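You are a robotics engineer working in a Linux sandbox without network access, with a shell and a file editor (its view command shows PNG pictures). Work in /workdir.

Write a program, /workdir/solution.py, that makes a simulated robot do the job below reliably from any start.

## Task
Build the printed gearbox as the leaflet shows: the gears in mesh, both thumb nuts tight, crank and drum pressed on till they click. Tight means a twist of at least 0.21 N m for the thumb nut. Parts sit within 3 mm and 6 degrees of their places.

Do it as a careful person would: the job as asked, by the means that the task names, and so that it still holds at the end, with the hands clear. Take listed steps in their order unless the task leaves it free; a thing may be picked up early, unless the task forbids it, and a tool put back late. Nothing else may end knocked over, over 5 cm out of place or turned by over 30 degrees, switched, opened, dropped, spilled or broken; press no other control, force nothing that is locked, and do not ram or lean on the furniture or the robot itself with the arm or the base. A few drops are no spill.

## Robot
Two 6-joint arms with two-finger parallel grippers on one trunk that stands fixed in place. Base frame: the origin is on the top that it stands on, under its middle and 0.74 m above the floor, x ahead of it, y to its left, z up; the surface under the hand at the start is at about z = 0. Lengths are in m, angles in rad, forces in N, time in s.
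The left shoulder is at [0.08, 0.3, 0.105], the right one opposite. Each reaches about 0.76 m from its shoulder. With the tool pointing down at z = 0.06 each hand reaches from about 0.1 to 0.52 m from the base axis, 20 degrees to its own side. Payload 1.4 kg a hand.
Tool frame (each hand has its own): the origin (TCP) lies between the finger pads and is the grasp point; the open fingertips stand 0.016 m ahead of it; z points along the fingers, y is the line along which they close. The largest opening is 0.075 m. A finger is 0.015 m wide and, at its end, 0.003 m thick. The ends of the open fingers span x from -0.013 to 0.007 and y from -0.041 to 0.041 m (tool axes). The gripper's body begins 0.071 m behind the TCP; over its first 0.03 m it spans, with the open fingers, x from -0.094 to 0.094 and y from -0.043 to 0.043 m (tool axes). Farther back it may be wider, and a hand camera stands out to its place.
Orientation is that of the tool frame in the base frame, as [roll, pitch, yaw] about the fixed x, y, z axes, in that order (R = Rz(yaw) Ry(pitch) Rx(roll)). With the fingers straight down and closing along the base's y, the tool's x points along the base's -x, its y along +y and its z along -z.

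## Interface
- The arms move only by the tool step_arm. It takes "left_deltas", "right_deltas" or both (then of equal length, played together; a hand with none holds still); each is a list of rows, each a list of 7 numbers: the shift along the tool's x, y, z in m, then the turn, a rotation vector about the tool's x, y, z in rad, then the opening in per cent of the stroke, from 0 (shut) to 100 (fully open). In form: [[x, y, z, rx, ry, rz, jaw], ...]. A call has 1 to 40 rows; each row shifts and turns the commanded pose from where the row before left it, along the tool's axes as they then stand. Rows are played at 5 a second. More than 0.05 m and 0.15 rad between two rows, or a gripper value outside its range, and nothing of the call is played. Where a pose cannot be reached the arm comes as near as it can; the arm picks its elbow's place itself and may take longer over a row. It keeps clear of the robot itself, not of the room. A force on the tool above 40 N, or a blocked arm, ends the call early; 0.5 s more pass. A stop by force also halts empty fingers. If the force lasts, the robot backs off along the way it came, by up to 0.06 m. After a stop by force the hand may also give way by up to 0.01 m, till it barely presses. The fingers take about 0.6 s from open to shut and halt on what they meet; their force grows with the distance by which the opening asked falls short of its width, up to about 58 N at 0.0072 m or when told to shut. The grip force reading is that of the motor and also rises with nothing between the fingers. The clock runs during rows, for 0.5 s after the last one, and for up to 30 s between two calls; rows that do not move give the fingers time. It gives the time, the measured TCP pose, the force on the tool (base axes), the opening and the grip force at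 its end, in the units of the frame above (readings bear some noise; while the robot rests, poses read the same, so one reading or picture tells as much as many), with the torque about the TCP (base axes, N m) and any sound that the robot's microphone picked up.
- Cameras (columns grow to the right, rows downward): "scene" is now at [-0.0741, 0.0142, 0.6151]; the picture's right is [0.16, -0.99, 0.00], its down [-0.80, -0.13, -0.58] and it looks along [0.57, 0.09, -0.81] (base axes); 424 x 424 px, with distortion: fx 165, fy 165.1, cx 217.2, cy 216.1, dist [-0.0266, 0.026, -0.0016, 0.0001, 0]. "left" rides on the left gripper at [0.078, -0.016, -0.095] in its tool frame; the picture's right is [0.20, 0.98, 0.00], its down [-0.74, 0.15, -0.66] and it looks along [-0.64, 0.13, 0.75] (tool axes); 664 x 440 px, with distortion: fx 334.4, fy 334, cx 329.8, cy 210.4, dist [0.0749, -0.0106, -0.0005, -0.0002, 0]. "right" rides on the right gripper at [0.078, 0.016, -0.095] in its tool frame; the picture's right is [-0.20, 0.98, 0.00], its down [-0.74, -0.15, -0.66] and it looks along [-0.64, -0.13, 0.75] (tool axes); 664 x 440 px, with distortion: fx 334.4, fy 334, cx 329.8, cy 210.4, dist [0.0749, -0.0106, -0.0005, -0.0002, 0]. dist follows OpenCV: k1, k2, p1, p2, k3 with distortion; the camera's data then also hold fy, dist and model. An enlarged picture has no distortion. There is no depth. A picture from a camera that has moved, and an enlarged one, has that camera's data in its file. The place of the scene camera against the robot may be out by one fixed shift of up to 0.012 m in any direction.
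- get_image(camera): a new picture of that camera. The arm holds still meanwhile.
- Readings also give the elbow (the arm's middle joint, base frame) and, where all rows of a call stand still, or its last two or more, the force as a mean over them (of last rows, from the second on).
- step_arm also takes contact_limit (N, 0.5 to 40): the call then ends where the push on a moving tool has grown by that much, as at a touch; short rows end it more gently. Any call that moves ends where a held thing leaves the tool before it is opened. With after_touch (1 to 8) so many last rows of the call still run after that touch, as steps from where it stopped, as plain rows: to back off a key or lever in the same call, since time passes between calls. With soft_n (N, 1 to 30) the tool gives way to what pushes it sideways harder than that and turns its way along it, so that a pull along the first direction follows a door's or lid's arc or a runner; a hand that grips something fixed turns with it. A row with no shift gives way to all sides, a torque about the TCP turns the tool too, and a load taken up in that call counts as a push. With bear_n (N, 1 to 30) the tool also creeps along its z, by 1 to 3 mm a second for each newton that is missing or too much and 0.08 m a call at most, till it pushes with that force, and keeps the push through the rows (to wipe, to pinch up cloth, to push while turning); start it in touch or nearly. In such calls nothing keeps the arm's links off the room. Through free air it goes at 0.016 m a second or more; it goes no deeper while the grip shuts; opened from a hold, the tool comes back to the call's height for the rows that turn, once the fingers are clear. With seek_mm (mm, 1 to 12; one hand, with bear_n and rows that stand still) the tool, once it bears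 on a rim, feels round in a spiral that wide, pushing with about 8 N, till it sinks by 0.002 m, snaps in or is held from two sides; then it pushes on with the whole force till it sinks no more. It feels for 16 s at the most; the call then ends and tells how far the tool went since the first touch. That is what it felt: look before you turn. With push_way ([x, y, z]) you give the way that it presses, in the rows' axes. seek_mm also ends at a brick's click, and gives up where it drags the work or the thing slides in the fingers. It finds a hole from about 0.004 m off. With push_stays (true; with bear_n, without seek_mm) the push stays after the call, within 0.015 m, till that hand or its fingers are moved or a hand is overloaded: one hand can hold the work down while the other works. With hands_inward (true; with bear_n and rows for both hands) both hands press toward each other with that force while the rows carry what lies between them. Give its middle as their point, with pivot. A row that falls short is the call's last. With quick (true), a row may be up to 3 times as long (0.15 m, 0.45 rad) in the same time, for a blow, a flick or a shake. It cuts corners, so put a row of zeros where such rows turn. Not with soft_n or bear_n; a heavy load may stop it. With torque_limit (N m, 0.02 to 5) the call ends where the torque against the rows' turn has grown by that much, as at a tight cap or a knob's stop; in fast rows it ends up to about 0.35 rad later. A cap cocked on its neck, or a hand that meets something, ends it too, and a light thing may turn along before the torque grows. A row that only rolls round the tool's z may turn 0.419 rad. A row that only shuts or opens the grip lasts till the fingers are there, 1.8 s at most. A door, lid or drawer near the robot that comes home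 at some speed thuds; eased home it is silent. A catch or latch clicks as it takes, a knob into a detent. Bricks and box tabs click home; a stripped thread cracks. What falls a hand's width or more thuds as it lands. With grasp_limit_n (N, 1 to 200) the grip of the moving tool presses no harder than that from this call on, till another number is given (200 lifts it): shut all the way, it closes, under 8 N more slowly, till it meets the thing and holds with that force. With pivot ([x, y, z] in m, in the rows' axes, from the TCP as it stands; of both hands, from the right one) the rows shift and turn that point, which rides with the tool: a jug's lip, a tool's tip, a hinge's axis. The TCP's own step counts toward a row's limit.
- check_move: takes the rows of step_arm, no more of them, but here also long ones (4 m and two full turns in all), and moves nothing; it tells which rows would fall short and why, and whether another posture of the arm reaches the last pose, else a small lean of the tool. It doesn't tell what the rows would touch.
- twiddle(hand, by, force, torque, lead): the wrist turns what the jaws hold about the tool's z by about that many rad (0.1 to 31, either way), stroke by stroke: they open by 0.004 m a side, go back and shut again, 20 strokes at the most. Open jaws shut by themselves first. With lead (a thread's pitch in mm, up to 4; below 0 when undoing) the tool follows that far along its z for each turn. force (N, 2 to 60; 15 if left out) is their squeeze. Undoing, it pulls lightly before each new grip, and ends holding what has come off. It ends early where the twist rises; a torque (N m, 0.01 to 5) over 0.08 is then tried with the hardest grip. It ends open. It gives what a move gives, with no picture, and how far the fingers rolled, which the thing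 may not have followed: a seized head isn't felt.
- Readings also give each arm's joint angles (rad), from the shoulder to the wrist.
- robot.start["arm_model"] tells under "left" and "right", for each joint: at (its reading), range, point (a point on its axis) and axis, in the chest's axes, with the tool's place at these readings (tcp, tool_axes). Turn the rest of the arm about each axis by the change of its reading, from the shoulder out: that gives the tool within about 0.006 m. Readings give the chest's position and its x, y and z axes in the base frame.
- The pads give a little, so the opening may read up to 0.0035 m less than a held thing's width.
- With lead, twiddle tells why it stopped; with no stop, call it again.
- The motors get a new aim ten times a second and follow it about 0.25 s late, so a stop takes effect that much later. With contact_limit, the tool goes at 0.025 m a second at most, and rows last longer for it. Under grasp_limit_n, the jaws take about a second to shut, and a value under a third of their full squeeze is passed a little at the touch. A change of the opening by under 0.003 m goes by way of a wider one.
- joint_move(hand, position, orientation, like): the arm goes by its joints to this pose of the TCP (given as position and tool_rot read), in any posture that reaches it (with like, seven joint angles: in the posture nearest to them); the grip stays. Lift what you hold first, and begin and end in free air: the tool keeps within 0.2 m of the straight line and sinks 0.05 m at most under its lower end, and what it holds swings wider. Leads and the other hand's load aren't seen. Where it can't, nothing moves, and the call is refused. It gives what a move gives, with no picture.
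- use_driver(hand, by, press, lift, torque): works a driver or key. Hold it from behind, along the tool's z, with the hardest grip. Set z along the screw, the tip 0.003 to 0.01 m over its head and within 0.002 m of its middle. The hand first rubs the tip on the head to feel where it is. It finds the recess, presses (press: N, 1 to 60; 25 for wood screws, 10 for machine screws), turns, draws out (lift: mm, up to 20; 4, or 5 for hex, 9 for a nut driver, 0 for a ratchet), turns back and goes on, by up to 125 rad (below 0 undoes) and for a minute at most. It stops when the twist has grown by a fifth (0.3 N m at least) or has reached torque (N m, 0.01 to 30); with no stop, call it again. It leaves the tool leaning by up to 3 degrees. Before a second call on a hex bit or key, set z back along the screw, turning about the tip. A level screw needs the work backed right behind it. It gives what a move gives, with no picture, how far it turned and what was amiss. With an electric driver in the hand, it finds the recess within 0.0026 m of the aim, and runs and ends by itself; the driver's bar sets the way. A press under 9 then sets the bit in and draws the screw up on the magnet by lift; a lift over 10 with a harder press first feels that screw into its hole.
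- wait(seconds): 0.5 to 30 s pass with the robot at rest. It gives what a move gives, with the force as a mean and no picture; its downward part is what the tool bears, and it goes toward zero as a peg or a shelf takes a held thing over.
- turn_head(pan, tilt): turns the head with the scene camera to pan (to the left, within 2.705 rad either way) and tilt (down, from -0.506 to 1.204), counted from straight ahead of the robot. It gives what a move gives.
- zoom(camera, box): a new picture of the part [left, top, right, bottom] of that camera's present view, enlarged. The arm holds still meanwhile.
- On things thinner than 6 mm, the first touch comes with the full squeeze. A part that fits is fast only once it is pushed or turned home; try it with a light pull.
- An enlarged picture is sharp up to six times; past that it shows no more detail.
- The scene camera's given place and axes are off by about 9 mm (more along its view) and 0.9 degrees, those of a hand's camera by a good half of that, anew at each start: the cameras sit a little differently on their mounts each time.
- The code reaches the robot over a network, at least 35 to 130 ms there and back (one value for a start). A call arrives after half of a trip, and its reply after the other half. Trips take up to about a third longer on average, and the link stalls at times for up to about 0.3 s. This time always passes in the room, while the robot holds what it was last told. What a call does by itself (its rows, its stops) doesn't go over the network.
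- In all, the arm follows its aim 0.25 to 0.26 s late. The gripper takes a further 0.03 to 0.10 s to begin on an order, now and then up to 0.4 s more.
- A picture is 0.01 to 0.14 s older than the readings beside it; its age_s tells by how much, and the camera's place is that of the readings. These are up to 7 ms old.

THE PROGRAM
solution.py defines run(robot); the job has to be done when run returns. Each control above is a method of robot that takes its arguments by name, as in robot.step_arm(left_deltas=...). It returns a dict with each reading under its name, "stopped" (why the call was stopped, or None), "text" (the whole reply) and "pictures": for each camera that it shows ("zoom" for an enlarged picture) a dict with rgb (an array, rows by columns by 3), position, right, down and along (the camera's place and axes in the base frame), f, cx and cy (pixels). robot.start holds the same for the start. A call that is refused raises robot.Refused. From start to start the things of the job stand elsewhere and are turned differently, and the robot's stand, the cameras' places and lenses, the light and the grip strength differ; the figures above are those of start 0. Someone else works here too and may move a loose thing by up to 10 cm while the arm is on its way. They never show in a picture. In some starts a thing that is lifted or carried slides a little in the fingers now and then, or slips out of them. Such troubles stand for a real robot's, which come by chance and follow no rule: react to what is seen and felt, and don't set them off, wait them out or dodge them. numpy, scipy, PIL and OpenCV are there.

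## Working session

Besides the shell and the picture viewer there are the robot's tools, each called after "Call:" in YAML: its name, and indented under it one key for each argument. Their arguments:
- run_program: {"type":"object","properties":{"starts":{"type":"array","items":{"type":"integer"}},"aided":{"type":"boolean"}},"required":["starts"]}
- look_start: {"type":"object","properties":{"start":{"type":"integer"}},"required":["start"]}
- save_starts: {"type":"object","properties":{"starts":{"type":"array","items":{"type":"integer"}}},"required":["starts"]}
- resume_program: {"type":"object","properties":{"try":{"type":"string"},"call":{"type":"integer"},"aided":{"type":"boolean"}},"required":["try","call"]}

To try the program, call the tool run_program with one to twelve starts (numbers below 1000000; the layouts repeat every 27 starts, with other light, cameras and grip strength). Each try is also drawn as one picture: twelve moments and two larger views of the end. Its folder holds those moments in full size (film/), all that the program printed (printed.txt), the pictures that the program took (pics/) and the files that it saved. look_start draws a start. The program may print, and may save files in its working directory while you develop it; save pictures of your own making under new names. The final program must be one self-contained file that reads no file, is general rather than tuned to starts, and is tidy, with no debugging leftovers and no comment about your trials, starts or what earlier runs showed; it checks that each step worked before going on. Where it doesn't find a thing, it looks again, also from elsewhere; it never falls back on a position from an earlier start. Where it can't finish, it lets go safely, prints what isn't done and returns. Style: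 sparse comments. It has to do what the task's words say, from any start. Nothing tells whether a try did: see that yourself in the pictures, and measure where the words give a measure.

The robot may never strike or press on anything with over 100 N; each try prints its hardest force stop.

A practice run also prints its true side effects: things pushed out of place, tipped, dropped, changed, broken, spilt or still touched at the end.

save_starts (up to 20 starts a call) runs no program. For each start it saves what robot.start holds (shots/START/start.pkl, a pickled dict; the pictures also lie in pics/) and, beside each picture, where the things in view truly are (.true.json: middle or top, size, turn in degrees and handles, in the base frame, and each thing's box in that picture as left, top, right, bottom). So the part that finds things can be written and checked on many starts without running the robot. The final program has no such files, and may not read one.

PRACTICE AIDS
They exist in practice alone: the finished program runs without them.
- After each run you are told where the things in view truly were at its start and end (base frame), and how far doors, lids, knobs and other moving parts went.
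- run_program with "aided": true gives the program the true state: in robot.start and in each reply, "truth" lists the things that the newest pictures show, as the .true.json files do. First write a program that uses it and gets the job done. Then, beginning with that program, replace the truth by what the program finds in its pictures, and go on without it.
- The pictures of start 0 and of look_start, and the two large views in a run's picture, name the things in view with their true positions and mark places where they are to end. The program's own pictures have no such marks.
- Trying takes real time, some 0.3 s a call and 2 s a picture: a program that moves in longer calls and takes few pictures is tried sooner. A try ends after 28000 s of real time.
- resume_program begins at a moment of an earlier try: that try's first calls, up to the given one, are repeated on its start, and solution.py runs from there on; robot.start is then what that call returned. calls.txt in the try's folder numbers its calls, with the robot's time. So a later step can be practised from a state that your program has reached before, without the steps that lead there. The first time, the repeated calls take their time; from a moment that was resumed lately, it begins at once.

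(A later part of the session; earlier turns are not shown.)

```bash
cd /workdir && cat src/d_arm.py src/e_find.py src/f_room.py
```

```text
class Trouble(Exception):
    """A step that has to be tried afresh."""


class Stopped(Trouble):
    """A move that ended before its goal."""


class NoWay(Trouble):
    """A move that was given up before it began."""


class Calibration:
    """A Kalman filter over what the readings leave out. For each arm: the camera's mount, six joint offsets
    and three sags. Then the scene camera's mount, and the turn and place of the gearbox base."""
    BASE = slice(36, 39)

    def __init__(self):
        arm = np.r_[[.5 * DEG] * 3, 3.5, 3.5, 4.5, np.array([2.5] * 6 + [1.3, 1.3, 1.]) * DEG]
        self.x, self.cover = np.zeros(39), np.diag(np.r_[arm, arm, [.8 * DEG] * 3, 7, 7, 10, 0, 0, 0] ** 2)

    @property
    def base(self):
        yaw, x, y = self.x[self.BASE]
        return flat(x, y, 0, yaw)

    def set_base(self, T):
        self.x[self.BASE], self.cover[self.BASE], self.cover[:, self.BASE] = (yaw_of(T), *T[:2, 3]), 0, 0
        self.loosen_base(10, 40)

    def loosen_base(self, degrees, mm):
        self.cover[self.BASE, self.BASE] += np.diag([degrees * DEG, mm, mm]) ** 2

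    def update(self, H, miss, noise):
        S = H @ self.cover @ H.T
        surprise = miss @ np.linalg.solve(S + noise, miss) / len(miss)
        gain = np.linalg.solve(S + noise * max(1, surprise / 3), H @ self.cover).T
        self.x += gain @ miss
        self.cover -= gain @ H @ self.cover
        self.cover = (self.cover + self.cover.T) / 2


class Camera:
    """A camera whose true pose is learnt from what it sees."""

    def __init__(self, robot, name, calibration, states):
        self.robot, self.name, self.calibration, self.states = robot, name, calibration, states
        self.lens = robot.start['pictures'][name]
        self.table = table_chroma(self.lens)

    @property
    def slip(self):
        return untwist(self.calibration.x[self.states[:6]])

    def zoom(self, point, span):
        """The whole picture, or span mm around a point."""
        lens, size = self.lens, np.array(self.lens['rgb'].shape[1::-1])
        corner, extent = np.zeros(2), size
        if point is not None:
            X = apply(inv(self.camera), point)
            ray = X[:2] / max(X[2], 20)
            extent = size * np.clip(2 * span * lens['f'] / max(X[2], 20) / size[1], 1 / 6, 1)
            middle = ray * (1 + lens['dist'][0] * min(ray @ ray, 1)) * lens['f'] + (lens['cx'], lens['cy'])
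            corner = np.clip(middle - extent / 2, 0, size - extent)
        return self.robot.zoom(camera=self.name, box=[float(v) for v in (*corner, *(corner + extent))])

    def twists(self):
        """How the camera moves in the room with each state of the calibration."""
        G = np.zeros((6, len(self.calibration.x)))
        G[:, self.states[:6]] = adjoint(self.camera)
        return G

    def effects(self, T, is_base):
        """How something at T seems to move, along its own axes, with each state of the calibration."""
        H = -adjoint(inv(T)) @ self.twists()
        if is_base:
            H[2, -3], H[3:5, -2:] = 1, T[:2, :2].T
        return H

    def doubt(self, T, is_base=False):
        H = self.effects(T, is_base)
        return np.sqrt(np.diag(H @ self.calibration.cover @ H.T)) / np.repeat([DEG, 1], 3)

    def learn(self, view, fit, place=None):
        """Takes in the sight of the base, or of something upright on the table near a place; gives its pose after that."""
        is_base = place is None
        expected = self.calibration.base if is_base else flat(*place[:2], 0, yaw_of(fit.T))
        H = self.effects(expected, is_base)
        play = H[:, self.states[6:12]] * .13 * DEG
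        doubt = np.array([.1 * DEG] * 3 + [.4] * 3 if is_base else [.1 * DEG, .1 * DEG, 1e3, 5, 5, .4])
        noise = fit.cover * (1 if is_base else 4) + play @ play.T + np.diag(doubt ** 2)
        self.calibration.update(H, twist(inv(expected) @ fit.T), noise)
        seen = inv(view.camera) @ fit.T
        view.camera = self.camera
        return view.camera @ seen


class Head(Camera):
    def __init__(self, robot, calibration):
        super().__init__(robot, 'scene', calibration, np.arange(30, 36))
        self.mount = camera_of(self.lens)

    @property
    def camera(self):
        return self.mount @ self.slip

    def look(self, point=None, span=0.):
        view = View(self.zoom(point, span)['pictures']['zoom'], self.table)
        self.mount, view.camera = view.camera, view.camera @ self.slip
        return view


class Arm(Camera):
    """One arm and its camera. Its poses and joint angles are the true ones, as far as they are known."""
    PLAY = np.array([.14, 0, 0, 0, .14, 0]) * DEG
    LAG = np.array([.08, .25, .2, .4, .5, .55]) * DEG + PLAY

    def __init__(self, robot, hand, calibration):
        super().__init__(robot, hand, calibration, np.arange(15) + (0 if hand == 'left' else 15))
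        self.chain = Chain(robot.start['arm_model'][hand], np.array(robot.start['chest position']) * 1e3)
        self.angles, self.slack, self.bias, self.lag = np.zeros((4, 6))
        self.held, self.adrift, self.heard = None, False, ''
        self.read(robot.start)
        self.command, self.opening = self.reading, 75.
        self.mount = inv(self.reading) @ camera_of(self.lens)
        self.limbs = self.cover_limbs()

    def cover_limbs(self):
        """Balls (x, y, z, radius) around the upper arm, the forearm and the wrist in the square posture."""
        _, shoulder, elbow, pitch, hinge, roll = self.chain.points
        axis = np.array([roll[0], roll[1], hinge[2]])
        runs = [[(shoulder + 60 * UP, elbow, 6, 44)], [(elbow + 50 * UP, pitch, 7, 42)], [(pitch - 40 * UP, axis, 2, 38), (axis, axis + (76, 0, 0), 4, 40)]]
        return [np.vstack([np.c_[np.linspace(a, b, n), np.full(n, r)] for a, b, n, r in link]) for link in runs]

    def balls(self, q, gap=None):
        """Centres and radii of balls around the arm: as it is, with its load, or else empty and open by gap."""
        M, hand = self.chain.links(q), hand_balls(min(gap or self.gap, 75), self.mount[:3, 3])
        if self.held and gap is None:
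            corners = SHAPES[self.held.kind].outermost
            hand = np.vstack([hand, np.c_[apply(self.held.T, corners), np.ones(len(corners))]])
        parts = [(M[5] @ self.chain.tcp, hand), *zip(M[1:4], self.limbs)]
        return np.concatenate([apply(T, b[:, :3]) for T, b in parts], -2), np.concatenate([b[:, 3] for _, b in parts])

    def read(self, reply):
        get = lambda name: np.array(reply[f'{self.name}_{name}'])
        self.note(pose(get('position') * 1e3, Rotation.from_euler('xyz', get('tool_rot')).as_matrix()), get('joint angles')[Chain.USED])
        self.gap, self.force, self.torque = get('finger_gap') * 1e3, get('wrist_force'), get('torque')
        self.heard += ''.join(re.findall('heard: .*', reply['text']))
        return reply

    def note(self, reading, angles):
        self.reading, finer = reading, self.chain.solve(reading)
        self.turn_motors(finer if np.abs(finer - angles).max() < .05 else angles)

    def turn_motors(self, angles):
        self.slack, self.angles = np.clip(self.slack + self.angles - angles, -self.PLAY, self.PLAY), angles

    def error(self, q):
        x = self.calibration.x[self.states[6:]]
        error = x[:6] + 0 * q
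        error[..., 1:4] += x[6:9] * self.chain.levers(q)
        return error

    @property
    def q(self):
        return self.angles + self.error(self.angles) + self.slack

    @property
    def T(self):
        return self.chain.forward(self.q)

    @property
    def eye(self):
        """The camera in the tool's frame."""
        return self.mount @ self.slip

    @property
    def camera(self):
        return self.T @ self.eye

    def margin(self, q):
        return self.chain.margin(q - self.error(q))

    def rows(self, poses):
        """The rows for these poses, rounded as the robot takes them, and where they end."""
        rows, end = [], self.command
        for T in poses:
            turn, shift = np.round(twist(inv(end) @ T).reshape(2, 3) / [[1], [1e3]], 4)
            rows.append([*map(float, shift), *map(float, turn), float(min(self.opening / .75, 100))])
            end = end @ pose(shift * 1e3, rot(turn))
        return rows, end

    def play(self, poses, **options):
        rows, self.command = self.rows(poses)
        reply = self.read(self.robot.step_arm(**{self.name + '_deltas': rows}, **options))
        if reply['stopped'] or 'out of reach' in reply['text']:
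            self.command, self.adrift = self.reading, True
            raise Stopped(reply['stopped'] or 'out of reach')
        return reply

    def follow(self, path, speed=35., spin=.11, free=True, **options):
        """Runs through the joint angles of path, gently at both ends, making up for the joints' friction."""
        path = np.vstack([self.q, path])
        path = np.vstack([np.linspace(a, b, 8, endpoint=False) for a, b in zip(path, path[1:])] + [path[-1]])
        T = self.chain.forward(path)
        turn = np.linalg.norm(rotvec(T[:-1, :3, :3].swapaxes(1, 2) @ T[1:, :3, :3]), axis=1)
        run = np.r_[0, np.cumsum(np.maximum(np.linalg.norm(np.diff(T[:, :3, 3], axis=0), axis=1) / speed, turn / spin) + 1e-9)]
        count = int(run[-1] + 2) if run[-1] < 2 else int(run[-1] + 3.3)
        pace = np.minimum(.33 * np.minimum(np.arange(count) + 1, count - np.arange(count)), 1)
        goals = np.stack([np.interp(np.cumsum(pace) / pace.sum() * run[-1], run, q) for q in path.T], 1)
        motors, aims = goals - self.error(goals - self.error(goals)), []
        for step, motor in zip(np.diff(goals, axis=0, prepend=path[:1]), motors):
            self.lag = np.clip(self.lag + 8 * step, -self.LAG, self.LAG)
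            aims.append(np.clip(motor + self.lag + self.bias, self.chain.limits[:, 0] + .004, self.chain.limits[:, 1] - .004))
        poses = self.bridged(list(self.chain.forward(np.array(aims + aims[-1:] * (speed < 20)))))
        for motor in motors[:-2]:
            self.turn_motors(motor)
        for k in range(0, len(poses), 40):
            reply = self.play(poses[k:k + 40], **options)
        DEV.setdefault('moves', []).append((self.name, path[0], path[-1], self.q, aims[-1] - self.angles, self.lag, self.bias, free, speed, self.gap))  #DEV
        if free:
            self.bias = np.clip(self.bias + .5 * (path[-1] - self.q), -3 * DEG, 3 * DEG)
        return reply

    def bridged(self, poses):
        """Fills in rows wherever one would be too long."""
        filled = []
        for A, B in zip([self.command, *poses], poses):
            step = twist(inv(A) @ B)
            filled += list(between(A, B, int(max(np.linalg.norm(step[:3]) / .148, np.linalg.norm(step[3:]) / 49)) + 2)[1:])
        return filled

    def line(self, *poses, **options):
        """Straight moves through the poses."""
        way = [between(A, B, int(np.linalg.norm(twist(inv(A) @ B) * np.repeat([200, 1], 3)) / 12) + 2)[1:] for A, B in zip([self.T, *poses], poses)]
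        path = self.chain.solve(np.concatenate(way))
        if self.margin(path).min() < -.02:
            raise Trouble('the arm does not reach there')
        return self.follow(path, **options)

    def settle(self, T, point=(0, 0, 0), tolerance=.8, tries=4):
        """Nudges the tool till one of its points is over where it would be at T."""
        for _ in range(tries):
            miss = apply(T, point) - apply(self.T, point)
            if np.hypot(*miss[:2]) < tolerance and abs(miss[2]) < 2.5:
                break
            self.line(T, speed=15)

    def regain(self):
        """Tells the arm its pose outright after the robot has shifted the commanded one by itself."""
        if self.adrift:
            angles = np.insert(self.angles, 2, 0.)
            self.read(self.robot.joint_move(hand=self.name, position=list(map(float, self.command[:3, 3] / 1e3)), like=list(map(float, angles)),
                                            orientation=list(map(float, Rotation.from_matrix(self.command[:3, :3]).as_euler('xyz')))))
            self.adrift = False

    def grip(self, opening):
        self.opening, self.held = opening, None
        with suppress(Stopped):
            self.play([self.command])

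    def look(self, point=None, span=0.):
        view = View(self.zoom(point, span)['pictures']['zoom'], self.table)
        self.note(view.camera @ inv(self.mount), self.angles)
        view.camera = self.camera
        doubt = np.sqrt(np.diag(self.calibration.cover)[self.states[3:5]].max())
        view.hide(fingers(self.gap) + [PALM], self.T, view.f / 115 * (.3 + doubt))
        return view

    def twists(self):
        points, axes = self.chain.lines(self.q)
        joints = np.c_[axes, np.cross(points, axes)].T
        G = super().twists()
        G[:, self.states[6:]] = np.c_[joints, joints[:, 1:4] * self.chain.levers(self.angles)]
        return G

    def find_fingers(self, view):
        """Fixes the camera's mount by the outline of the open fingers."""
        blind, view.blind = view.blind, 0 * view.blind
        view.hide([PALM], self.T, 25)
        shape = Shape([(v, 'black', False) for v in fingers(self.gap)])
        fit = max((Fit(view, shape, self.T, (.5, .5, .5, 4, 4, 4), reach) for reach in (24, 12)), key=lambda f: f.count)
        view.blind = blind
        if fit.share < .5:
            return False
        H = np.zeros((6, len(self.calibration.x)))
        H[:, self.states[:6]] = -adjoint(self.eye)
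        self.calibration.update(H, twist(inv(self.T) @ fit.T), fit.cover + np.diag([.5 * DEG] * 3 + [.7, .4, 1.2]) ** 2)
        view.camera = self.camera
        return True


COLOUR = {kind: COLOURS[shape.colours[0]] for kind, shape in SHAPES.items()}
SILHOUETTES = {**SHAPES, 'base': solid('grey', [slab(125, 45, 12)])}
# The turn after which a part looks the same again; 0 for a round one.
PERIOD = {'base': 360, 'cover': 180, 'crank': 360, 'thumb nut': 20, 'input pinion': 36, 'output gear': 18, 'double gear': 36}
TURNS = {'base': np.arange(0, 180, 6), 'cover': np.arange(0, 180, 5), 'crank': np.arange(0, 360, 20)}
# Tubes look the same from either end. LEANS: how far from upright a part that has fallen may lie.
TUBES = ('pillar', 'long spacer', 'short spacer', 'winding drum')
LEANS = {**dict.fromkeys(TUBES, [90]), 'thumb nut': [90, 180], 'input pinion': [101], 'output gear': [90, 138], 'double gear': [90, 135, 180]}


def resting(kind, R):
    """The part turned by R with its lowest point on the table and its middle over the origin."""
    shape = SHAPES[kind]
    return pose(-(R @ shape.middle) * (1, 1, 0) - UP * (shape.vertices @ R[2]).min(), R)


def is_toppled(T):
    return lean_of(T) > 20 * DEG


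def glimpse(view, kind, guesses, radius):
    """The best silhouette within radius mm of any of the guessed poses: its score and its pose."""
    shape, best = SILHOUETTES[kind], (0., guesses[0])
    for T in guesses:
        middle = apply(T, shape.middle)
        depth = apply(inv(view.camera), middle)[2]
        if depth < shape.radius * .5 + 50:
            continue
        scores, pixels = match(view, shape, T, COLOUR[kind], radius * view.f / depth)
        at = np.unravel_index(scores.argmax(), scores.shape)
        if scores[at] > best[0]:
            best = scores[at], shifted(T, view.ground(pixels[at], middle[2]) - middle)
    return best


def glimpses(view, kind, allowed, lean=0):
    """Scores and poses of all that looks like this kind, wherever allowed(points) holds."""
    shape, rest = SILHOUETTES[kind], resting(kind, rot((0, lean * DEG, 0)))
    yaws = np.array(np.arange(0, 180 if kind in TUBES else 360, 15) if lean % 180 else TURNS.get(kind, [0])) * DEG
    height = apply(rest, shape.middle)[2]
    rows, columns = np.nonzero(((view.colour(COLOUR[kind]) > .6) & (view.blind == 0))[::2, ::2])
    points = view.ground(2. * np.c_[columns, rows], height)
    points = points[allowed(points)]
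    step = max(40, shape.radius * .7)
    cells, counts = np.unique(np.round(points[:, :2] / step), axis=0, return_counts=True)
    found = []
    for (x, y), count in zip(cells * step, counts):
        scale = view.f / apply(inv(view.camera), (x, y, 0))[2]
        if count * 4 < .25 * (min(shape.radius, 60) * scale) ** 2:
            continue
        score, T = glimpse(view, kind, flat(x, y, 0, yaws) @ rest, step * .7)
        if score > .2:
            score, T = glimpse(view, kind, [T], 6)
        if score > .3 and allowed(apply(T, shape.middle)[None])[0]:
            found.append((score, T))
    return found


def middle_of(kind, T):
    return apply(T, SHAPES[kind].middle)


def distinct(sights):
    """Of sights (score, kind, pose, ...) at one place, the best."""
    kept = []
    for sight in sorted(sights, key=lambda s: -s[0]):
        room = lambda s: min(np.ptp(SHAPES[s[1]].vertices[:, 1]) / 2, 28)
        if all(np.hypot(*(middle_of(*sight[1:3]) - middle_of(*s[1:3]))[:2]) > room(sight) + room(s) for s in kept):
            kept.append(sight)
    return kept


def locate(view, kind, T, sigma, reach, shifts=()):
    """The best fit within reach (mm) of T, tried at several turns of a toothed part. If it is poor, it is begun
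    again with each of the shifts, also without regard to colour."""
    spins = {'double gear': 6, 'input pinion': 3, 'output gear': 3, 'thumb nut': 2}.get(kind, 1) if sigma[2] > 5 else 1
    reach = max(6., reach * view.f / max(apply(inv(view.camera), middle_of(kind, T))[2], 50))
    guesses = [T] + [T @ flat(0, 0, 0, k / spins * PERIOD[kind] * DEG) for k in range(1, spins)]
    fit, T = max(((Fit(view, SHAPES[kind], guess, sigma, reach), guess) for guess in guesses),
                 key=lambda pair: pair[0].count * (1.05 if pair[1] is T else 1))
    rivals = [Fit(view, shapes[kind], shifted(T, d), sigma, reach) for shapes in (SHAPES, PLAIN) * int(fit.share < .7) for d in shifts]
    return max([fit, *rivals], key=lambda fit: fit.count)


def fit_plate(view, shape, guess, sigma):
    """The fit of a long flat thing, which easily takes one of its edges for another: it is begun from many places."""
    scale = view.f / max(apply(inv(view.camera), guess[:3, 3])[2], 170)
    reach = float(np.clip(2 * max(sigma[3:]) * scale, 7, 70))
    starts = [guess @ flat(u, 0) for u in ((0, 14, -14, 28, -28) if reach > 20 else (0,))]
    fit = max((Fit(view, shape, guess, sigma, reach, start) for start in starts), key=lambda fit: fit.count)
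    for step in (3.5, 7, 3.5)[:3 if reach > 20 else 1]:
        rivals = [Fit(view, shape, guess, sigma, 1.4 * step, fit.T @ pose(shift)) for shift in np.vstack([np.eye(3), -np.eye(3)]) * step]
        fit = max([fit, *rivals], key=lambda fit: fit.count)
    return fit


def upright(T):
    return flat(*T[:3, 3], yaw_of(T))


def label_score(view, T):
    """How well the base's two labels show their colours where T puts them."""
    seen = []
    for corners, colour in LABELS:
        P = view.pixel(apply(T, np.linspace(corners[[0, 3]].mean(0), corners[1:3].mean(0), 12)[1:-1]))
        seen += list(sample(view.colour(colour), P[None])[0][view.usable(P)])
    return np.mean(seen) if len(seen) > 4 else np.nan


def find_base(view, allowed):
    """The fit of the base in a view from afar, or None."""
    for _, _, T in distinct([(score, 'base', T) for score, T in glimpses(view, 'base', allowed) if score > .35]):
        for turn in (0, np.pi):
            fit = locate(view, 'base', T @ flat(0, 0, 0, turn), (1.2, 1.2, 4, 10, 10, 10), 12)
            if fit.share > .6 and fit.support > .3 and label_score(view, fit.T) > .4:
                return fit


def find_parts(view, kinds, allowed, fallen):
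    """Sights (quality, kind, pose) of upright parts, and of toppled ones of the fallen kinds."""
    sights = []
    for kind in kinds:
        for lean in [0] + LEANS.get(kind, []) * (kind in fallen):
            for score, _, T in distinct([(score, kind, T) for score, T in glimpses(view, kind, allowed, lean) if score > .45]):
                fit = locate(view, kind, T, (6, 1, 10, 2, 5, 5) if lean % 180 else (1, 1, 10, 5, 5, 2), 8 if kind == 'cover' else 5)
                sights.append((score * fit.share, kind, fit.T if lean else flat(*fit.T[:2, 3], 0, yaw_of(fit.T))))
    return [sight for sight in sights if sight[0] > .25]


# Upright cylinders around each part: offset along its x, radius, height.
COLUMNS = {'pillar': [(0, 8, 34)], 'long spacer': [(0, 8, 22)], 'short spacer': [(0, 8, 11)], 'thumb nut': [(0, 14, 14)],
           'winding drum': [(0, 20, 18)], 'crank': [(0, 11, 12), (16, 7, 8), (28, 7, 30)],
           'input pinion': [(0, 15, 10), (0, 8, 44.5), (0, 4.8, 56)], 'double gear': [(0, 27.4, 10), (0, 15, 22)],
           'output gear': [(0, 27.4, 10), (0, 8, 22.2), (0, 4.8, 34)]}


def block(T, half_x, half_y, radius, top, bottom=-1e3, slope=0.):
    """An obstacle: a rounded box that may lean toward its x."""
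    return (*T[:2, 3], yaw_of(T), half_x, half_y, radius, top, bottom, slope)


# The camera mast and the arms' feet, with the room that the robot keeps from them.
BODY = [block(flat(28, 0), 0, 0, 27, 700, slope=-.425), block(flat(15, 0), 0, 0, 44, 19),
        *[block(flat(60, y), 34, 97, 0, 57) for y in (-300, 300)]]


def blocks_of(kind, T, margin=0.):
    if kind == 'base':
        return [block(T, 125, 45, margin, 12)] + [block(T @ flat(*SPOTS[k]), 0, 0, 4 + margin, TOPS[k]) for k in SPOTS]
    if kind == 'cover':
        return [block(T, 118, 28, margin, T[2, 3] + 8)]
    if is_toppled(T):
        return [block(pose(middle_of(kind, T)), 0, 0, SHAPES[kind].radius + margin, apply(T, SHAPES[kind].vertices)[:, 2].max())]
    return [block(T @ flat(x, 0), 0, 0, r + margin, T[2, 3] + top) for x, r, top in COLUMNS[kind]]


def clearance(blocks, centres, radii):
    """The least distance from the blocks of each set of balls."""
    blocks, flock = np.array(blocks, np.float32), centres.reshape(-1, 3)
    low, high = flock.min(0), flock.max(0)
    apart = np.linalg.norm(blocks[:, :2] - np.clip(blocks[:, :2], low[:2], high[:2]), axis=1) - blocks[:, 3:6].sum(1)
    x, y, yaw, half_x, half_y, radius, top, bottom, slope = blocks[(apart < 90) & (blocks[:, 6] > low[2] - 90)].T
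    X, Y, Z = np.moveaxis(centres.astype(np.float32), -1, 0)[..., None]
    u, v = (X - x) * np.cos(yaw) + (Y - y) * np.sin(yaw) - slope * Z, (Y - y) * np.cos(yaw) - (X - x) * np.sin(yaw)
    side = np.hypot(np.maximum(np.abs(u) - half_x, 0), np.maximum(np.abs(v) - half_y, 0)) - radius
    above = np.maximum(Z - top, bottom - Z)
    distance = np.where((side > 0) & (above > 0), np.hypot(side, above), np.maximum(side, above))
    return (distance.min(-1, initial=90) - radii).min(-1)


def edge_line(along, out):
    """The line out = a + b * along that most of the points lie on, and which of them do."""
    slopes = np.linspace(-.2, .2, 81)
    offsets = out - slopes[:, None] * along
    votes = (np.abs(offsets[:, :, None] - offsets[:, None]) < 4).sum(2) - 20 * np.abs(slopes)[:, None]
    k, i = np.unravel_index(votes.argmax(), votes.shape)
    on = np.abs(offsets[k] - offsets[k, i]) < 7
    return np.median(offsets[k, on]), slopes[k], on


class Room:
    """The table as the scene camera shows it, the walls, and the leaflet that leans at the back."""
    CELL, CORNER = 4., np.array([-160., -520.])

    def __init__(self, views):
        xs, ys = (self.CORNER[k] + self.CELL * np.arange(n) for k, n in enumerate((280, 340)))
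        grid = np.stack([*np.meshgrid(xs, ys, indexing='ij'), np.zeros((len(xs), len(ys)))], -1)
        bare, self.seen = np.zeros((2, *grid.shape[:2]), bool)
        for view in sorted(views, key=lambda v: v.f):
            P = view.pixel(grid)
            bare = np.where(view.usable(P), sample(view.colour('table'), P) > .5, bare)
            self.seen |= view.usable(P)
        bare = cv2.morphologyEx(bare.astype(np.uint8), cv2.MORPH_OPEN, np.ones((3, 3)))
        labels = cv2.connectedComponents(bare, connectivity=4)[1]
        sizes = np.bincount(labels.ravel(), bare.ravel())
        self.bare = (sizes > .15 * sizes.max())[labels]
        self.space = cv2.distanceTransform(self.bare.astype(np.uint8), cv2.DIST_L2, 3) * self.CELL

        rows = (xs > 100) & self.bare.any(1)
        a, b, _ = edge_line(xs[rows], np.where(self.bare, ys, -1e3).max(1)[rows] + self.CELL / 2)
        self.walls = [block(flat(0, a, 0, np.arctan(b)) @ flat(0, 500), 2e3, 500, 5, 2e3)]
        columns = (ys > -330) & (ys < a + b * 500 - 15) & self.bare.any(0)
        ys, depth = ys[columns], np.where(self.bare.T, xs, -1e3).max(1)[columns] + self.CELL / 2
        far = depth > np.percentile(depth, 92) - 40
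        a, b, _ = edge_line(ys[far], depth[far])
        self.walls.append(block(flat(a, 0, 0, -np.arctan(b)) @ flat(500, 0), 500, 2e3, 5, 2e3))
        near = depth < a + b * ys - 40
        if near.sum() > 25:
            a, b, on = edge_line(ys[near], depth[near])
            foot = max(np.split(ys[near][on], np.nonzero(np.diff(ys[near][on]) > 80)[0] + 1), key=len)
            self.walls.append(block(flat(a, 0, 0, -np.arctan(b)) @ flat(100, foot[0] + 215), 100, 225, 5, 280, slope=.42))

    def allowed(self, points):
        """Which of the points lie where a part could."""
        inside = clearance(self.walls, points[:, None] * (1, 1, 0), 0) > 0 if len(points) else True
        return inside & (points[:, 0] > -110) & (points[:, 1] > -380) & (np.hypot(points[:, 0] - 20, points[:, 1]) > 45)

    def cells(self, space=0.):
        """Points all over the table that had this much bare room around them, and which were in sight."""
        index = np.argwhere(self.space[::5, ::5] >= space) * 5
        points = np.c_[self.CORNER + index * self.CELL, np.zeros(len(index))]
        keep = self.allowed(points)
        return points[keep], self.seen[tuple(index[keep].T)]
```

```bash
cd /workdir && cat src/g_motion.py src/h_stock.py
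```

```text
# How a part is gripped: its width there, the height of the fingertips above its bottom, the offset along its x, and the yaws.
Hold = namedtuple('Hold', 'width height x yaws', defaults=(0., np.arange(0, 360, 12)))
HOLDS = {'long spacer': Hold(16, 8), 'short spacer': Hold(16, 2), 'pillar': Hold(16, 17), 'input pinion': Hold(16, 26),
         'output gear': Hold(16, 12.5), 'double gear': Hold(28.3, 12.5, 0, np.arange(9, 360, 36)), 'thumb nut': Hold(28, 4.5),
         'winding drum': Hold(40, 1.5), 'crank': Hold(22, 2, 0, [0, 150, 165, 180, 195, 210]), 'cover': Hold(56, 1.5, 0, [0, 180])}
# Holds of a steeply tilted hand, which serve only to bring a part out of a tight place.
STEEP_HOLDS = {'crank': Hold(14, 19, 27.7), 'winding drum': Hold(40, 10), 'double gear': Hold(28.3, 12.5, 0, np.arange(9, 360, 12))}
STEEP = 28 * DEG
# For a toppled part, the height is how far from its bottom it is gripped.
SIDE_HOLDS = {'pillar': Hold(16, 25), 'long spacer': Hold(16, 14), 'short spacer': Hold(16, 10), 'winding drum': Hold(40, 11),
              'thumb nut': Hold(28, 11), 'input pinion': Hold(16, 37), 'output gear': Hold(54, 10), 'double gear': Hold(54, 10)}
YAWS = np.arange(0, 360, 12) * DEG
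TILTS = np.array([0, 8, -10, 16, -20, 24, -32, 32, 37, -38, 42, -44, 48]) * DEG
PAD = np.array([1., 0., 9.])
SALUTE, TUCK = np.array([[0, -35, 85, 62, 90, 0], [0, -15, 100, 80, 90, 0]]) * DEG
HIGH = 74.


class Part:
    def __init__(self, kind, T, spot=None):
        self.kind, self.T, self.spot = kind, T, spot

    def hold(self, tilt):
        return SIDE_HOLDS[self.kind] if is_toppled(self.T) else hold_of(self.kind, tilt)


def hold_of(kind, tilt):
    return (STEEP_HOLDS if abs(tilt) > STEEP else HOLDS).get(kind, HOLDS[kind])


def grasps(kind, tilt):
    """Poses of the tool in the part's frame."""
    hold = hold_of(kind, tilt)
    R = tool_down(np.array(hold.yaws)[:, None] * DEG, tilt)
    return pose((hold.x, 0, hold.height + overhang(tilt)) - R @ PAD, R)


def overhang(tilt):
    """How far the fingertips reach below the middle of the pads."""
    return 7 * np.cos(tilt) + 6 * abs(np.sin(tilt))


def side_grasps(part, tilt):
    """Poses of the tool across a toppled part, leaning toward an end that may be its top."""
    shape, station, poses = SHAPES[part.kind], SIDE_HOLDS[part.kind].height, []
    heading = np.arctan2(part.T[1, 2], part.T[0, 2]) + np.pi * (tilt > 0)
    ends = [(heading, station)] + [(heading + np.pi, 2 * shape.middle[2] - station)] * (part.kind in TUBES)
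    for yaw, station in ends if part.T[2, 2] > -.95 else [(yaw, station) for yaw in YAWS]:
        point, R = apply(part.T, UP * station), tool_down(yaw, tilt)
        point[2] = max(point[2], apply(part.T, shape.vertices)[:, 2].min() + 1.5 + overhang(tilt))
        poses.append(pose(point - R @ PAD, R))
    return np.array(poses)


class Mover:
    """Knows where things are, and moves one arm at a time among them."""

    def __init__(self, robot):
        self.robot, self.calibration = robot, Calibration()
        self.head = Head(robot, self.calibration)
        self.arms = [Arm(robot, hand, self.calibration) for hand in ('left', 'right')]
        self.room, self.loose, self.built, self.shunned = None, [], [], []

    @property
    def base(self):
        return self.calibration.base

    def obstacles(self, arm, without=None):
        other = self.arms[arm is self.arms[0]]
        centres, radii = other.balls(SALUTE * (0, 1, 1, 1, 1, 1), 75)
        blocks = [block(pose(c), 0, 0, r + 5, c[2] + r, c[2] - r) for c, r in zip(centres, radii - 8) if r > 12]
        blocks += [block(flat(*other.chain.foot), 0, 0, 57, 125), *BODY, *self.room.walls, *blocks_of('base', self.base)]
        for part in self.built:
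            blocks += blocks_of(part.kind, self.base @ part.T) * (part is not without)
        for part in self.loose:
            blocks += blocks_of(part.kind, part.T, 2) * (part is not without)
        return blocks

    @staticmethod
    def leeway(arm, q, blocks, gap=None):
        centres, radii = arm.balls(q, gap)
        hand = len(radii) - sum(map(len, arm.limbs))
        turret = clearance([block(flat(*arm.chain.foot), 0, 0, 58, 125)], centres[..., :hand, :], radii[:hand])
        return np.min([clearance(blocks, centres, radii), turret, (centres[..., 2] - radii)[..., radii > 1.5].min(-1) - 7], 0)

    def costs(self, arm, ways, blocks, gap):
        """How awkward each way (a few poses of the tool) is; infinite where it cannot be gone."""
        q = arm.chain.solve(ways)
        margin, cost = arm.margin(q).min(1), np.full(len(q), np.inf)
        ok = margin > .025
        if ok.any():
            leeway = np.maximum(self.leeway(arm, q[ok], blocks, gap).min(1), -5)
            cost[ok] = np.where(leeway > -4.5, 8 * np.exp(-leeway / 3) + np.exp(-leeway / 15), np.inf)
            cost[ok] += 3 * np.exp(-margin[ok] / .06) + .08 * q[ok, 0, 5] ** 2 + 2 * (q[ok, 0, 4] - np.pi / 2) ** 2
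        return cost + self.aversion(arm, ways[:, 0])

    def aversion(self, arm, poses):
        """A cost for being near a pose from which something has failed."""
        apart = [np.linalg.norm((poses - T)[:, :3] * (1, 1, 1, 1 / 80), axis=(1, 2)) for culprit, T in self.shunned if culprit is arm]
        return sum(4 * np.exp(-(a / .35) ** 2) for a in apart)

    def persist(self, attempt, *arguments):
        """Repeats an attempt till it gives something other than False."""
        reason, patience = 'it cannot be brought there', 60
        while patience > 0:
            try:
                if attempt(*arguments) is not False:
                    return
                patience -= 8
            except (Trouble, self.robot.Refused, ValueError, cv2.error) as trouble:
                reason, patience = trouble, patience - (2 if isinstance(trouble, NoWay) else 6)
                log('TROUBLE', repr(trouble), '' if isinstance(trouble, Trouble) else traceback.format_exc())  #DEV
        raise Trouble(reason)

    @contextmanager
    def trying(self, arm, T):
        try:
            yield
        except Trouble:
            self.shunned.append((arm, T))
            raise

    @staticmethod
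    def in_view(arm, poses, points):
        """Which points the hand's camera has before it, clear of the fingers, from each pose."""
        cameras = poses @ arm.eye
        X = (points - cameras[..., None, :3, 3]) @ cameras[..., :3, :3]
        return (np.abs(X[..., 0]) < .9 * X[..., 2]) & (X[..., 1] > -.58 * X[..., 2]) & (X[..., 1] < .25 * X[..., 2]) & (X[..., 2] < 420)

    def view_of_base(self, arm, poses):
        return self.in_view(arm, poses, apply(self.base, box(np.linspace(-125, 125, 7), (-45, 0, 45), [12]))).mean(-1)

    @staticmethod
    def lowest(arm, q):
        centres, radii = arm.balls(q)
        return (centres[..., 2] - radii).min(-1)

    def rise(self, arm, q, blocks):
        """Joint angles from q up to where the hand passes over everything on the table."""
        T, lack = arm.chain.forward(q), HIGH - self.lowest(arm, q)
        if lack < 1:
            return q[None]
        out, best = np.r_[unit(T[:2, 3] - arm.chain.foot), 0], (-np.inf, q[None])
        for tilt, back in ((0, 0), (8, 0), (16, 0), (0, 30), (8, 30), (25, 10), (16, 50), (-10, 0), (0, -30), (-15, -30)):
            top = pose(T[:3, 3] + lack * UP - back * out, rot(np.cross(out, UP) * tilt * DEG) @ T[:3, :3])
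            if arm.margin(arm.chain.solve(top)) > 0:
                path = arm.chain.solve(between(T, shifted(top, UP * (HIGH - self.lowest(arm, arm.chain.solve(top)))), 6))
                if arm.margin(path[1:]).min() > .02:
                    leeway = self.leeway(arm, path, blocks)
                    if leeway.min() > min(leeway[0] - .5, 12):
                        return path
                    best = max(best, (leeway[1:].min(), path), key=lambda b: b[0])
        return best[1]

    def travel(self, arm, goal, then=()):
        """Takes the hand over everything to a pose or to joint angles, if it can go on from there to the
        poses in then. The other arm makes way first."""
        other = self.arms[arm is self.arms[0]]
        if goal is not SALUTE and np.abs(other.q - SALUTE).max() > .25:
            self.travel(other, SALUTE)
        arm.regain()
        blocks = self.obstacles(arm)
        up, down = (self.rise(arm, q, blocks) for q in (arm.q, arm.chain.solve(goal) if goal.ndim == 2 else goal))
        a, b = up[-1], down[-1]
        tucked = [np.r_[q[0], TUCK[1:5], q[5]] for q in (a, b)]
        routes, arrival = [], [*down[::-1][1:], *map(arm.chain.solve, then)]
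        for stops in ([], self.rise(arm, (a + b) / 2, blocks)[-1:], tucked[:1], tucked[1:], tucked, [TUCK], [tucked[0], TUCK, tucked[1]]):
            stops = [a, *stops, b]
            path = np.vstack([np.linspace(p, q, 14) for p, q in zip(stops, stops[1:])])
            leeway = np.minimum(self.leeway(arm, path, blocks), 2 * (self.lowest(arm, path) - min(HIGH, *self.lowest(arm, path[[0, -1]])) + 15))
            if leeway.min() > min(leeway[0] - 2, -3):
                routes.append((max(min(leeway[0] - 2, leeway[-1] - 2, 15) - leeway.min(), 0), stops, path[::len(path) // 20 + 1]))
        for lack, stops, samples in sorted(routes, key=lambda route: route[0]):
            barred = self.barred(arm, [*up[1:], *samples, b, *arrival])
            if not barred:
                log('  travel', arm.name, 'stops', len(stops), 'lack', float(lack))  #DEV
                return arm.follow(np.vstack([up[1:-1], stops, down[::-1][1:]]))
            if barred <= len(arrival) + 1:
                break
        raise NoWay('there is no free way')

    def barred(self, arm, path):
        """How many of the last joint angles of a path the robot's own body keeps the arm from."""
        rows = arm.rows(arm.chain.forward(np.array([q - arm.error(q) for q in path[-40:]])))[0]
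        try:
            text = self.robot.check_move(**{arm.name + '_deltas': rows})['text']
        except self.robot.Refused as refusal:
            log('  check refused', refusal)  #DEV
            return 0
        if 'every row' not in text: log('  check', len(rows), text[:200])  #DEV
        first = re.search(r'row (\d+): the arm would meet', text)
        return len(rows) + 1 - int(first[1]) if first else 0


# The leaflet's order: the part, its pin or post, and the height of its seat (for a nut, where its thread takes).
Step = namedtuple('Step', 'kind spot height')
STEPS = [Step(*step) for step in (
    ('long spacer', 'D', 12), ('short spacer', 'C', 12), ('input pinion', 'A', 12), ('double gear', 'B', 12),
    ('double gear', 'C', 23), ('short spacer', 'B', 34), ('output gear', 'D', 34), *[('pillar', post, 12) for post in POSTS],
    ('cover', 'posts', 46), ('thumb nut', 'threaded 1', 61), ('thumb nut', 'threaded 2', 61), ('crank', 'A', 58), ('winding drum', 'D', 58))]
TILES = [(300, 130), (60, 130), (540, 130), (300, -190), (300, 450), (60, -190), (60, 450), (540, -190), (540, 450)]


def shade(kind):
    """A rough solid of a part that only hides what lies behind it."""
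    if kind == 'cover':
        return SHAPES[kind].solids
    return [(rod(r + .7, 0, top + .5, x=x, n=14), COLOUR[kind], None) for x, r, top in COLUMNS[kind]]


class Surveyor(Mover):
    """Finds the base and the loose parts."""

    def __init__(self, robot):
        super().__init__(robot)
        self.stale, self.fallen = False, set()

    def scan(self):
        views = [self.head.look()] + [self.head.look((*tile, 0), 215) for tile in TILES]
        for arm in self.arms:
            centres, radii = arm.balls(arm.q, 75)
            for view in views:
                view.hide_balls(centres, radii * .9 + 3)
        return views

    def spot_base(self, views):
        for view in views[1:]:
            fit = find_base(view, self.room.allowed)
            if fit:
                self.calibration.set_base(fit.T)
                self.head.learn(view, fit)
                log('base from afar', pz(self.base), truth('base'))  #DEV
                return
        raise Trouble('the base is not to be seen')

    def begin(self):
        for arm in self.arms:
            if self.room:
                self.travel(arm, SALUTE)
            else:
                arm.follow([TUCK, SALUTE])
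        views = self.scan()
        self.room = Room(views)
        self.spot_base(views)
        for arm in self.arms[::-1]:
            for height, along, roll in ((175, 0, 0), (125, -50, .9), (115, 50, -.9)):
                self.persist(self.overlook, arm, height, along, roll)
        for view in views:
            view.camera = self.head.camera
        self.room = Room(views)
        self.take_stock(views[1:])
        self.stale = False
        self.search()

    def survey(self):
        """Looks the whole table over afresh."""
        for arm in self.arms:
            self.travel(arm, SALUTE)
        views = self.scan()
        if self.calibration.cover[-1, -1] > 25:
            self.spot_base(views)
        self.loose = [part for part in self.loose if not any(view.usable(view.pixel(middle_of(part.kind, part.T))) for view in views)]
        self.take_stock(views[1:])
        self.stale = False
        self.search()

    def missing(self):
        kinds = [step.kind for step in STEPS]
        for part in self.built + self.loose + [arm.held for arm in self.arms if arm.held]:
            kinds.remove(part.kind)
        return kinds

    def beside_base(self, points):
        return self.room.allowed(points) & (np.abs(apply(inv(self.base), points)[:, :2]) > (125, 45)).any(1)

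    def take_stock(self, views):
        known = [(2, part.kind, part.T) for part in self.loose]
        for quality, kind, T in distinct(known + [s for view in views for s in find_parts(view, sorted(set(self.missing())), self.beside_base, self.fallen)])[len(known):]:
            if kind in self.missing():
                self.loose.append(Part(kind, T))
                log('  stock', kind, quality, pz(T), truth(kind, middle_of(kind, T)))  #DEV

    def search(self):
        """Looks with the hands' cameras for what is missing, first where the scene camera does not see."""
        cells, seen = self.room.cells()
        need = np.where(seen, 1., 8.)
        for _ in range(10):
            if not self.missing():
                return
            log('search for', self.missing())  #DEV
            choices = []
            for arm in self.arms:
                poses = np.array([pose((*arm.chain.foot, 115) + rot(UP * bearing) @ (radius, 0, 0), tool_down(bearing + yaw, tilt))
                                  for bearing in np.arange(-135, 181, 22.5) * DEG for radius in (130, 200, 280, 350) for yaw in (-1.5, 0, 1.5) for tilt in (0, .3)])
                poses = poses[self.costs(arm, poses[:, None], self.obstacles(arm), None) < 1.5]
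                choices += [(covered @ need, arm, T, covered) for T, covered in zip(poses, self.in_view(arm, poses, cells))]
            _, arm, T, covered = max(choices, key=lambda choice: choice[0])
            need[covered] *= .1
            with suppress(Trouble):
                self.travel(arm, T)
                view = arm.look()
                view.hide_balls(*[a[-19:-6] for a in arm.balls(arm.q)])
                snap('search', view)  #DEV
                self.take_stock([view])

    def overlook(self, arm, height, along, roll):
        """Takes the hand to where its camera has the base before it; gives the base's pose as seen from there."""
        poses = np.array([pose(apply(self.base, (along + u, v, height)), tool_down(yaw, tilt))
                          for u in (-40, 0, 40) for v in (-110, -55, 0, 55, 110) for yaw in YAWS for tilt in (0, .25, .5)])
        q = arm.chain.solve(poses)
        poses, q = poses[arm.margin(q) > .12], q[arm.margin(q) > .12]
        if not len(q):
            raise NoWay('the base is out of reach')
        cost = np.exp((min(height - 100, 50) - self.leeway(arm, q, self.obstacles(arm))) / 10) * .3 - 2 * self.view_of_base(arm, poses)
        cost += (q[:, 5] - roll) ** 2 + 1.5 * (1 + poses[:, 2, 2]) + np.linalg.norm(poses[:, :3, 3] - apply(self.base, (along, 0, height)), axis=1) / 150
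        cost += 4. * ~self.in_view(arm, poses, apply(self.base, [(along, 0, 40)]))[:, 0]
        T = poses[(cost + self.aversion(arm, poses)).argmin()]
        with self.trying(arm, T):
            self.travel(arm, T)
            view = arm.look()
            if height > 150:
                arm.find_fingers(view)
            return self.sight_base(arm, view)

    def sight_base(self, arm, view):
        """The base's pose as this view shows it."""
        shape = Shape(SHAPES['base'].solids + [(apply(part.T, v), *rest) for part in self.built for v, *rest in shade(part.kind)], BASE_LINES)
        for part in self.loose:
            view.hide([v for v, *_ in shade(part.kind)], part.T, 4)
        if arm.held:
            view.hide(SHAPES[arm.held.kind].hulls, arm.T @ arm.held.T, 4)
        self.calibration.loosen_base(.05, .15)
        for attempt in range(2):
            sigma = 1.5 * arm.doubt(self.base, True) + (.3, .3, .3, 1, 1, 1)
            fit = fit_plate(view, shape, self.base, sigma)
            log('  base', arm.name, 'sigma', sigma, 'share', fit.share, 'support', fit.support, 'n', int(fit.count), 'miss', twist(inv(self.base) @ fit.T) / np.repeat([DEG, 1], 3))  #DEV
            snap('base', view, fit)  #DEV
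            if fit.share > .45 and fit.support > .25 and fit.count > 50:
                return arm.learn(view, fit)
            self.calibration.loosen_base(3, 10)
        self.stale = True
        raise Trouble('the base is not where it was')

    def sight_part(self, arm, part):
        """Finds a loose part from close by; tells how far from its known place it was."""
        kind, before = part.kind, part.T
        for guess in [before] * (kind not in self.fallen) + [None]:
            if guess is None:
                others = [(2, other.kind, other.T) for other in self.loose if other is not part]
                sights = distinct(others + find_parts(arm.look(), [kind], self.beside_base, self.fallen))[len(others):]
                if not sights:
                    break
                guess = sights[0][2]
            view = arm.look(middle_of(kind, guess), SHAPES[kind].radius + 28)
            if kind == 'cover':
                fit = fit_plate(view, SHAPES[kind], guess, (1.2, 1.2, 5, 15, 15, 3))
                score = fit.support * 1.4
            else:
                score, T = glimpse(view, kind, spun(guess, middle_of(kind, guess), np.array([-12, 0, 12] if kind in TURNS else [0]) * DEG), 22)
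                fit = locate(view, kind, T, (5, 2, 10, 3, 5, 5) if is_toppled(T) else (1.2, 1.2, 10, 5, 5, 2.5), 4, [0])
            snap(kind, view, fit)  #DEV
            log('  sight', kind, 'score', float(score), 'share', fit.share, 'moved', fit.T[:3, 3] - part.T[:3, 3], pz(fit.T), truth(kind, middle_of(kind, fit.T)))  #DEV
            if score > .35 and fit.share > (.4 if score > .7 else .55):
                place = (before if np.linalg.norm((fit.T - before)[:3, 3]) < 25 else fit.T)[:3, 3]
                part.T = fit.T if is_toppled(fit.T) else upright(arm.learn(view, fit, place))
                return np.linalg.norm(middle_of(kind, part.T) - middle_of(kind, before)) + 30 * (is_toppled(part.T) != is_toppled(before))
        self.loose.remove(part)
        self.stale = True
        raise Trouble(f'the {kind} is not where it was')
```

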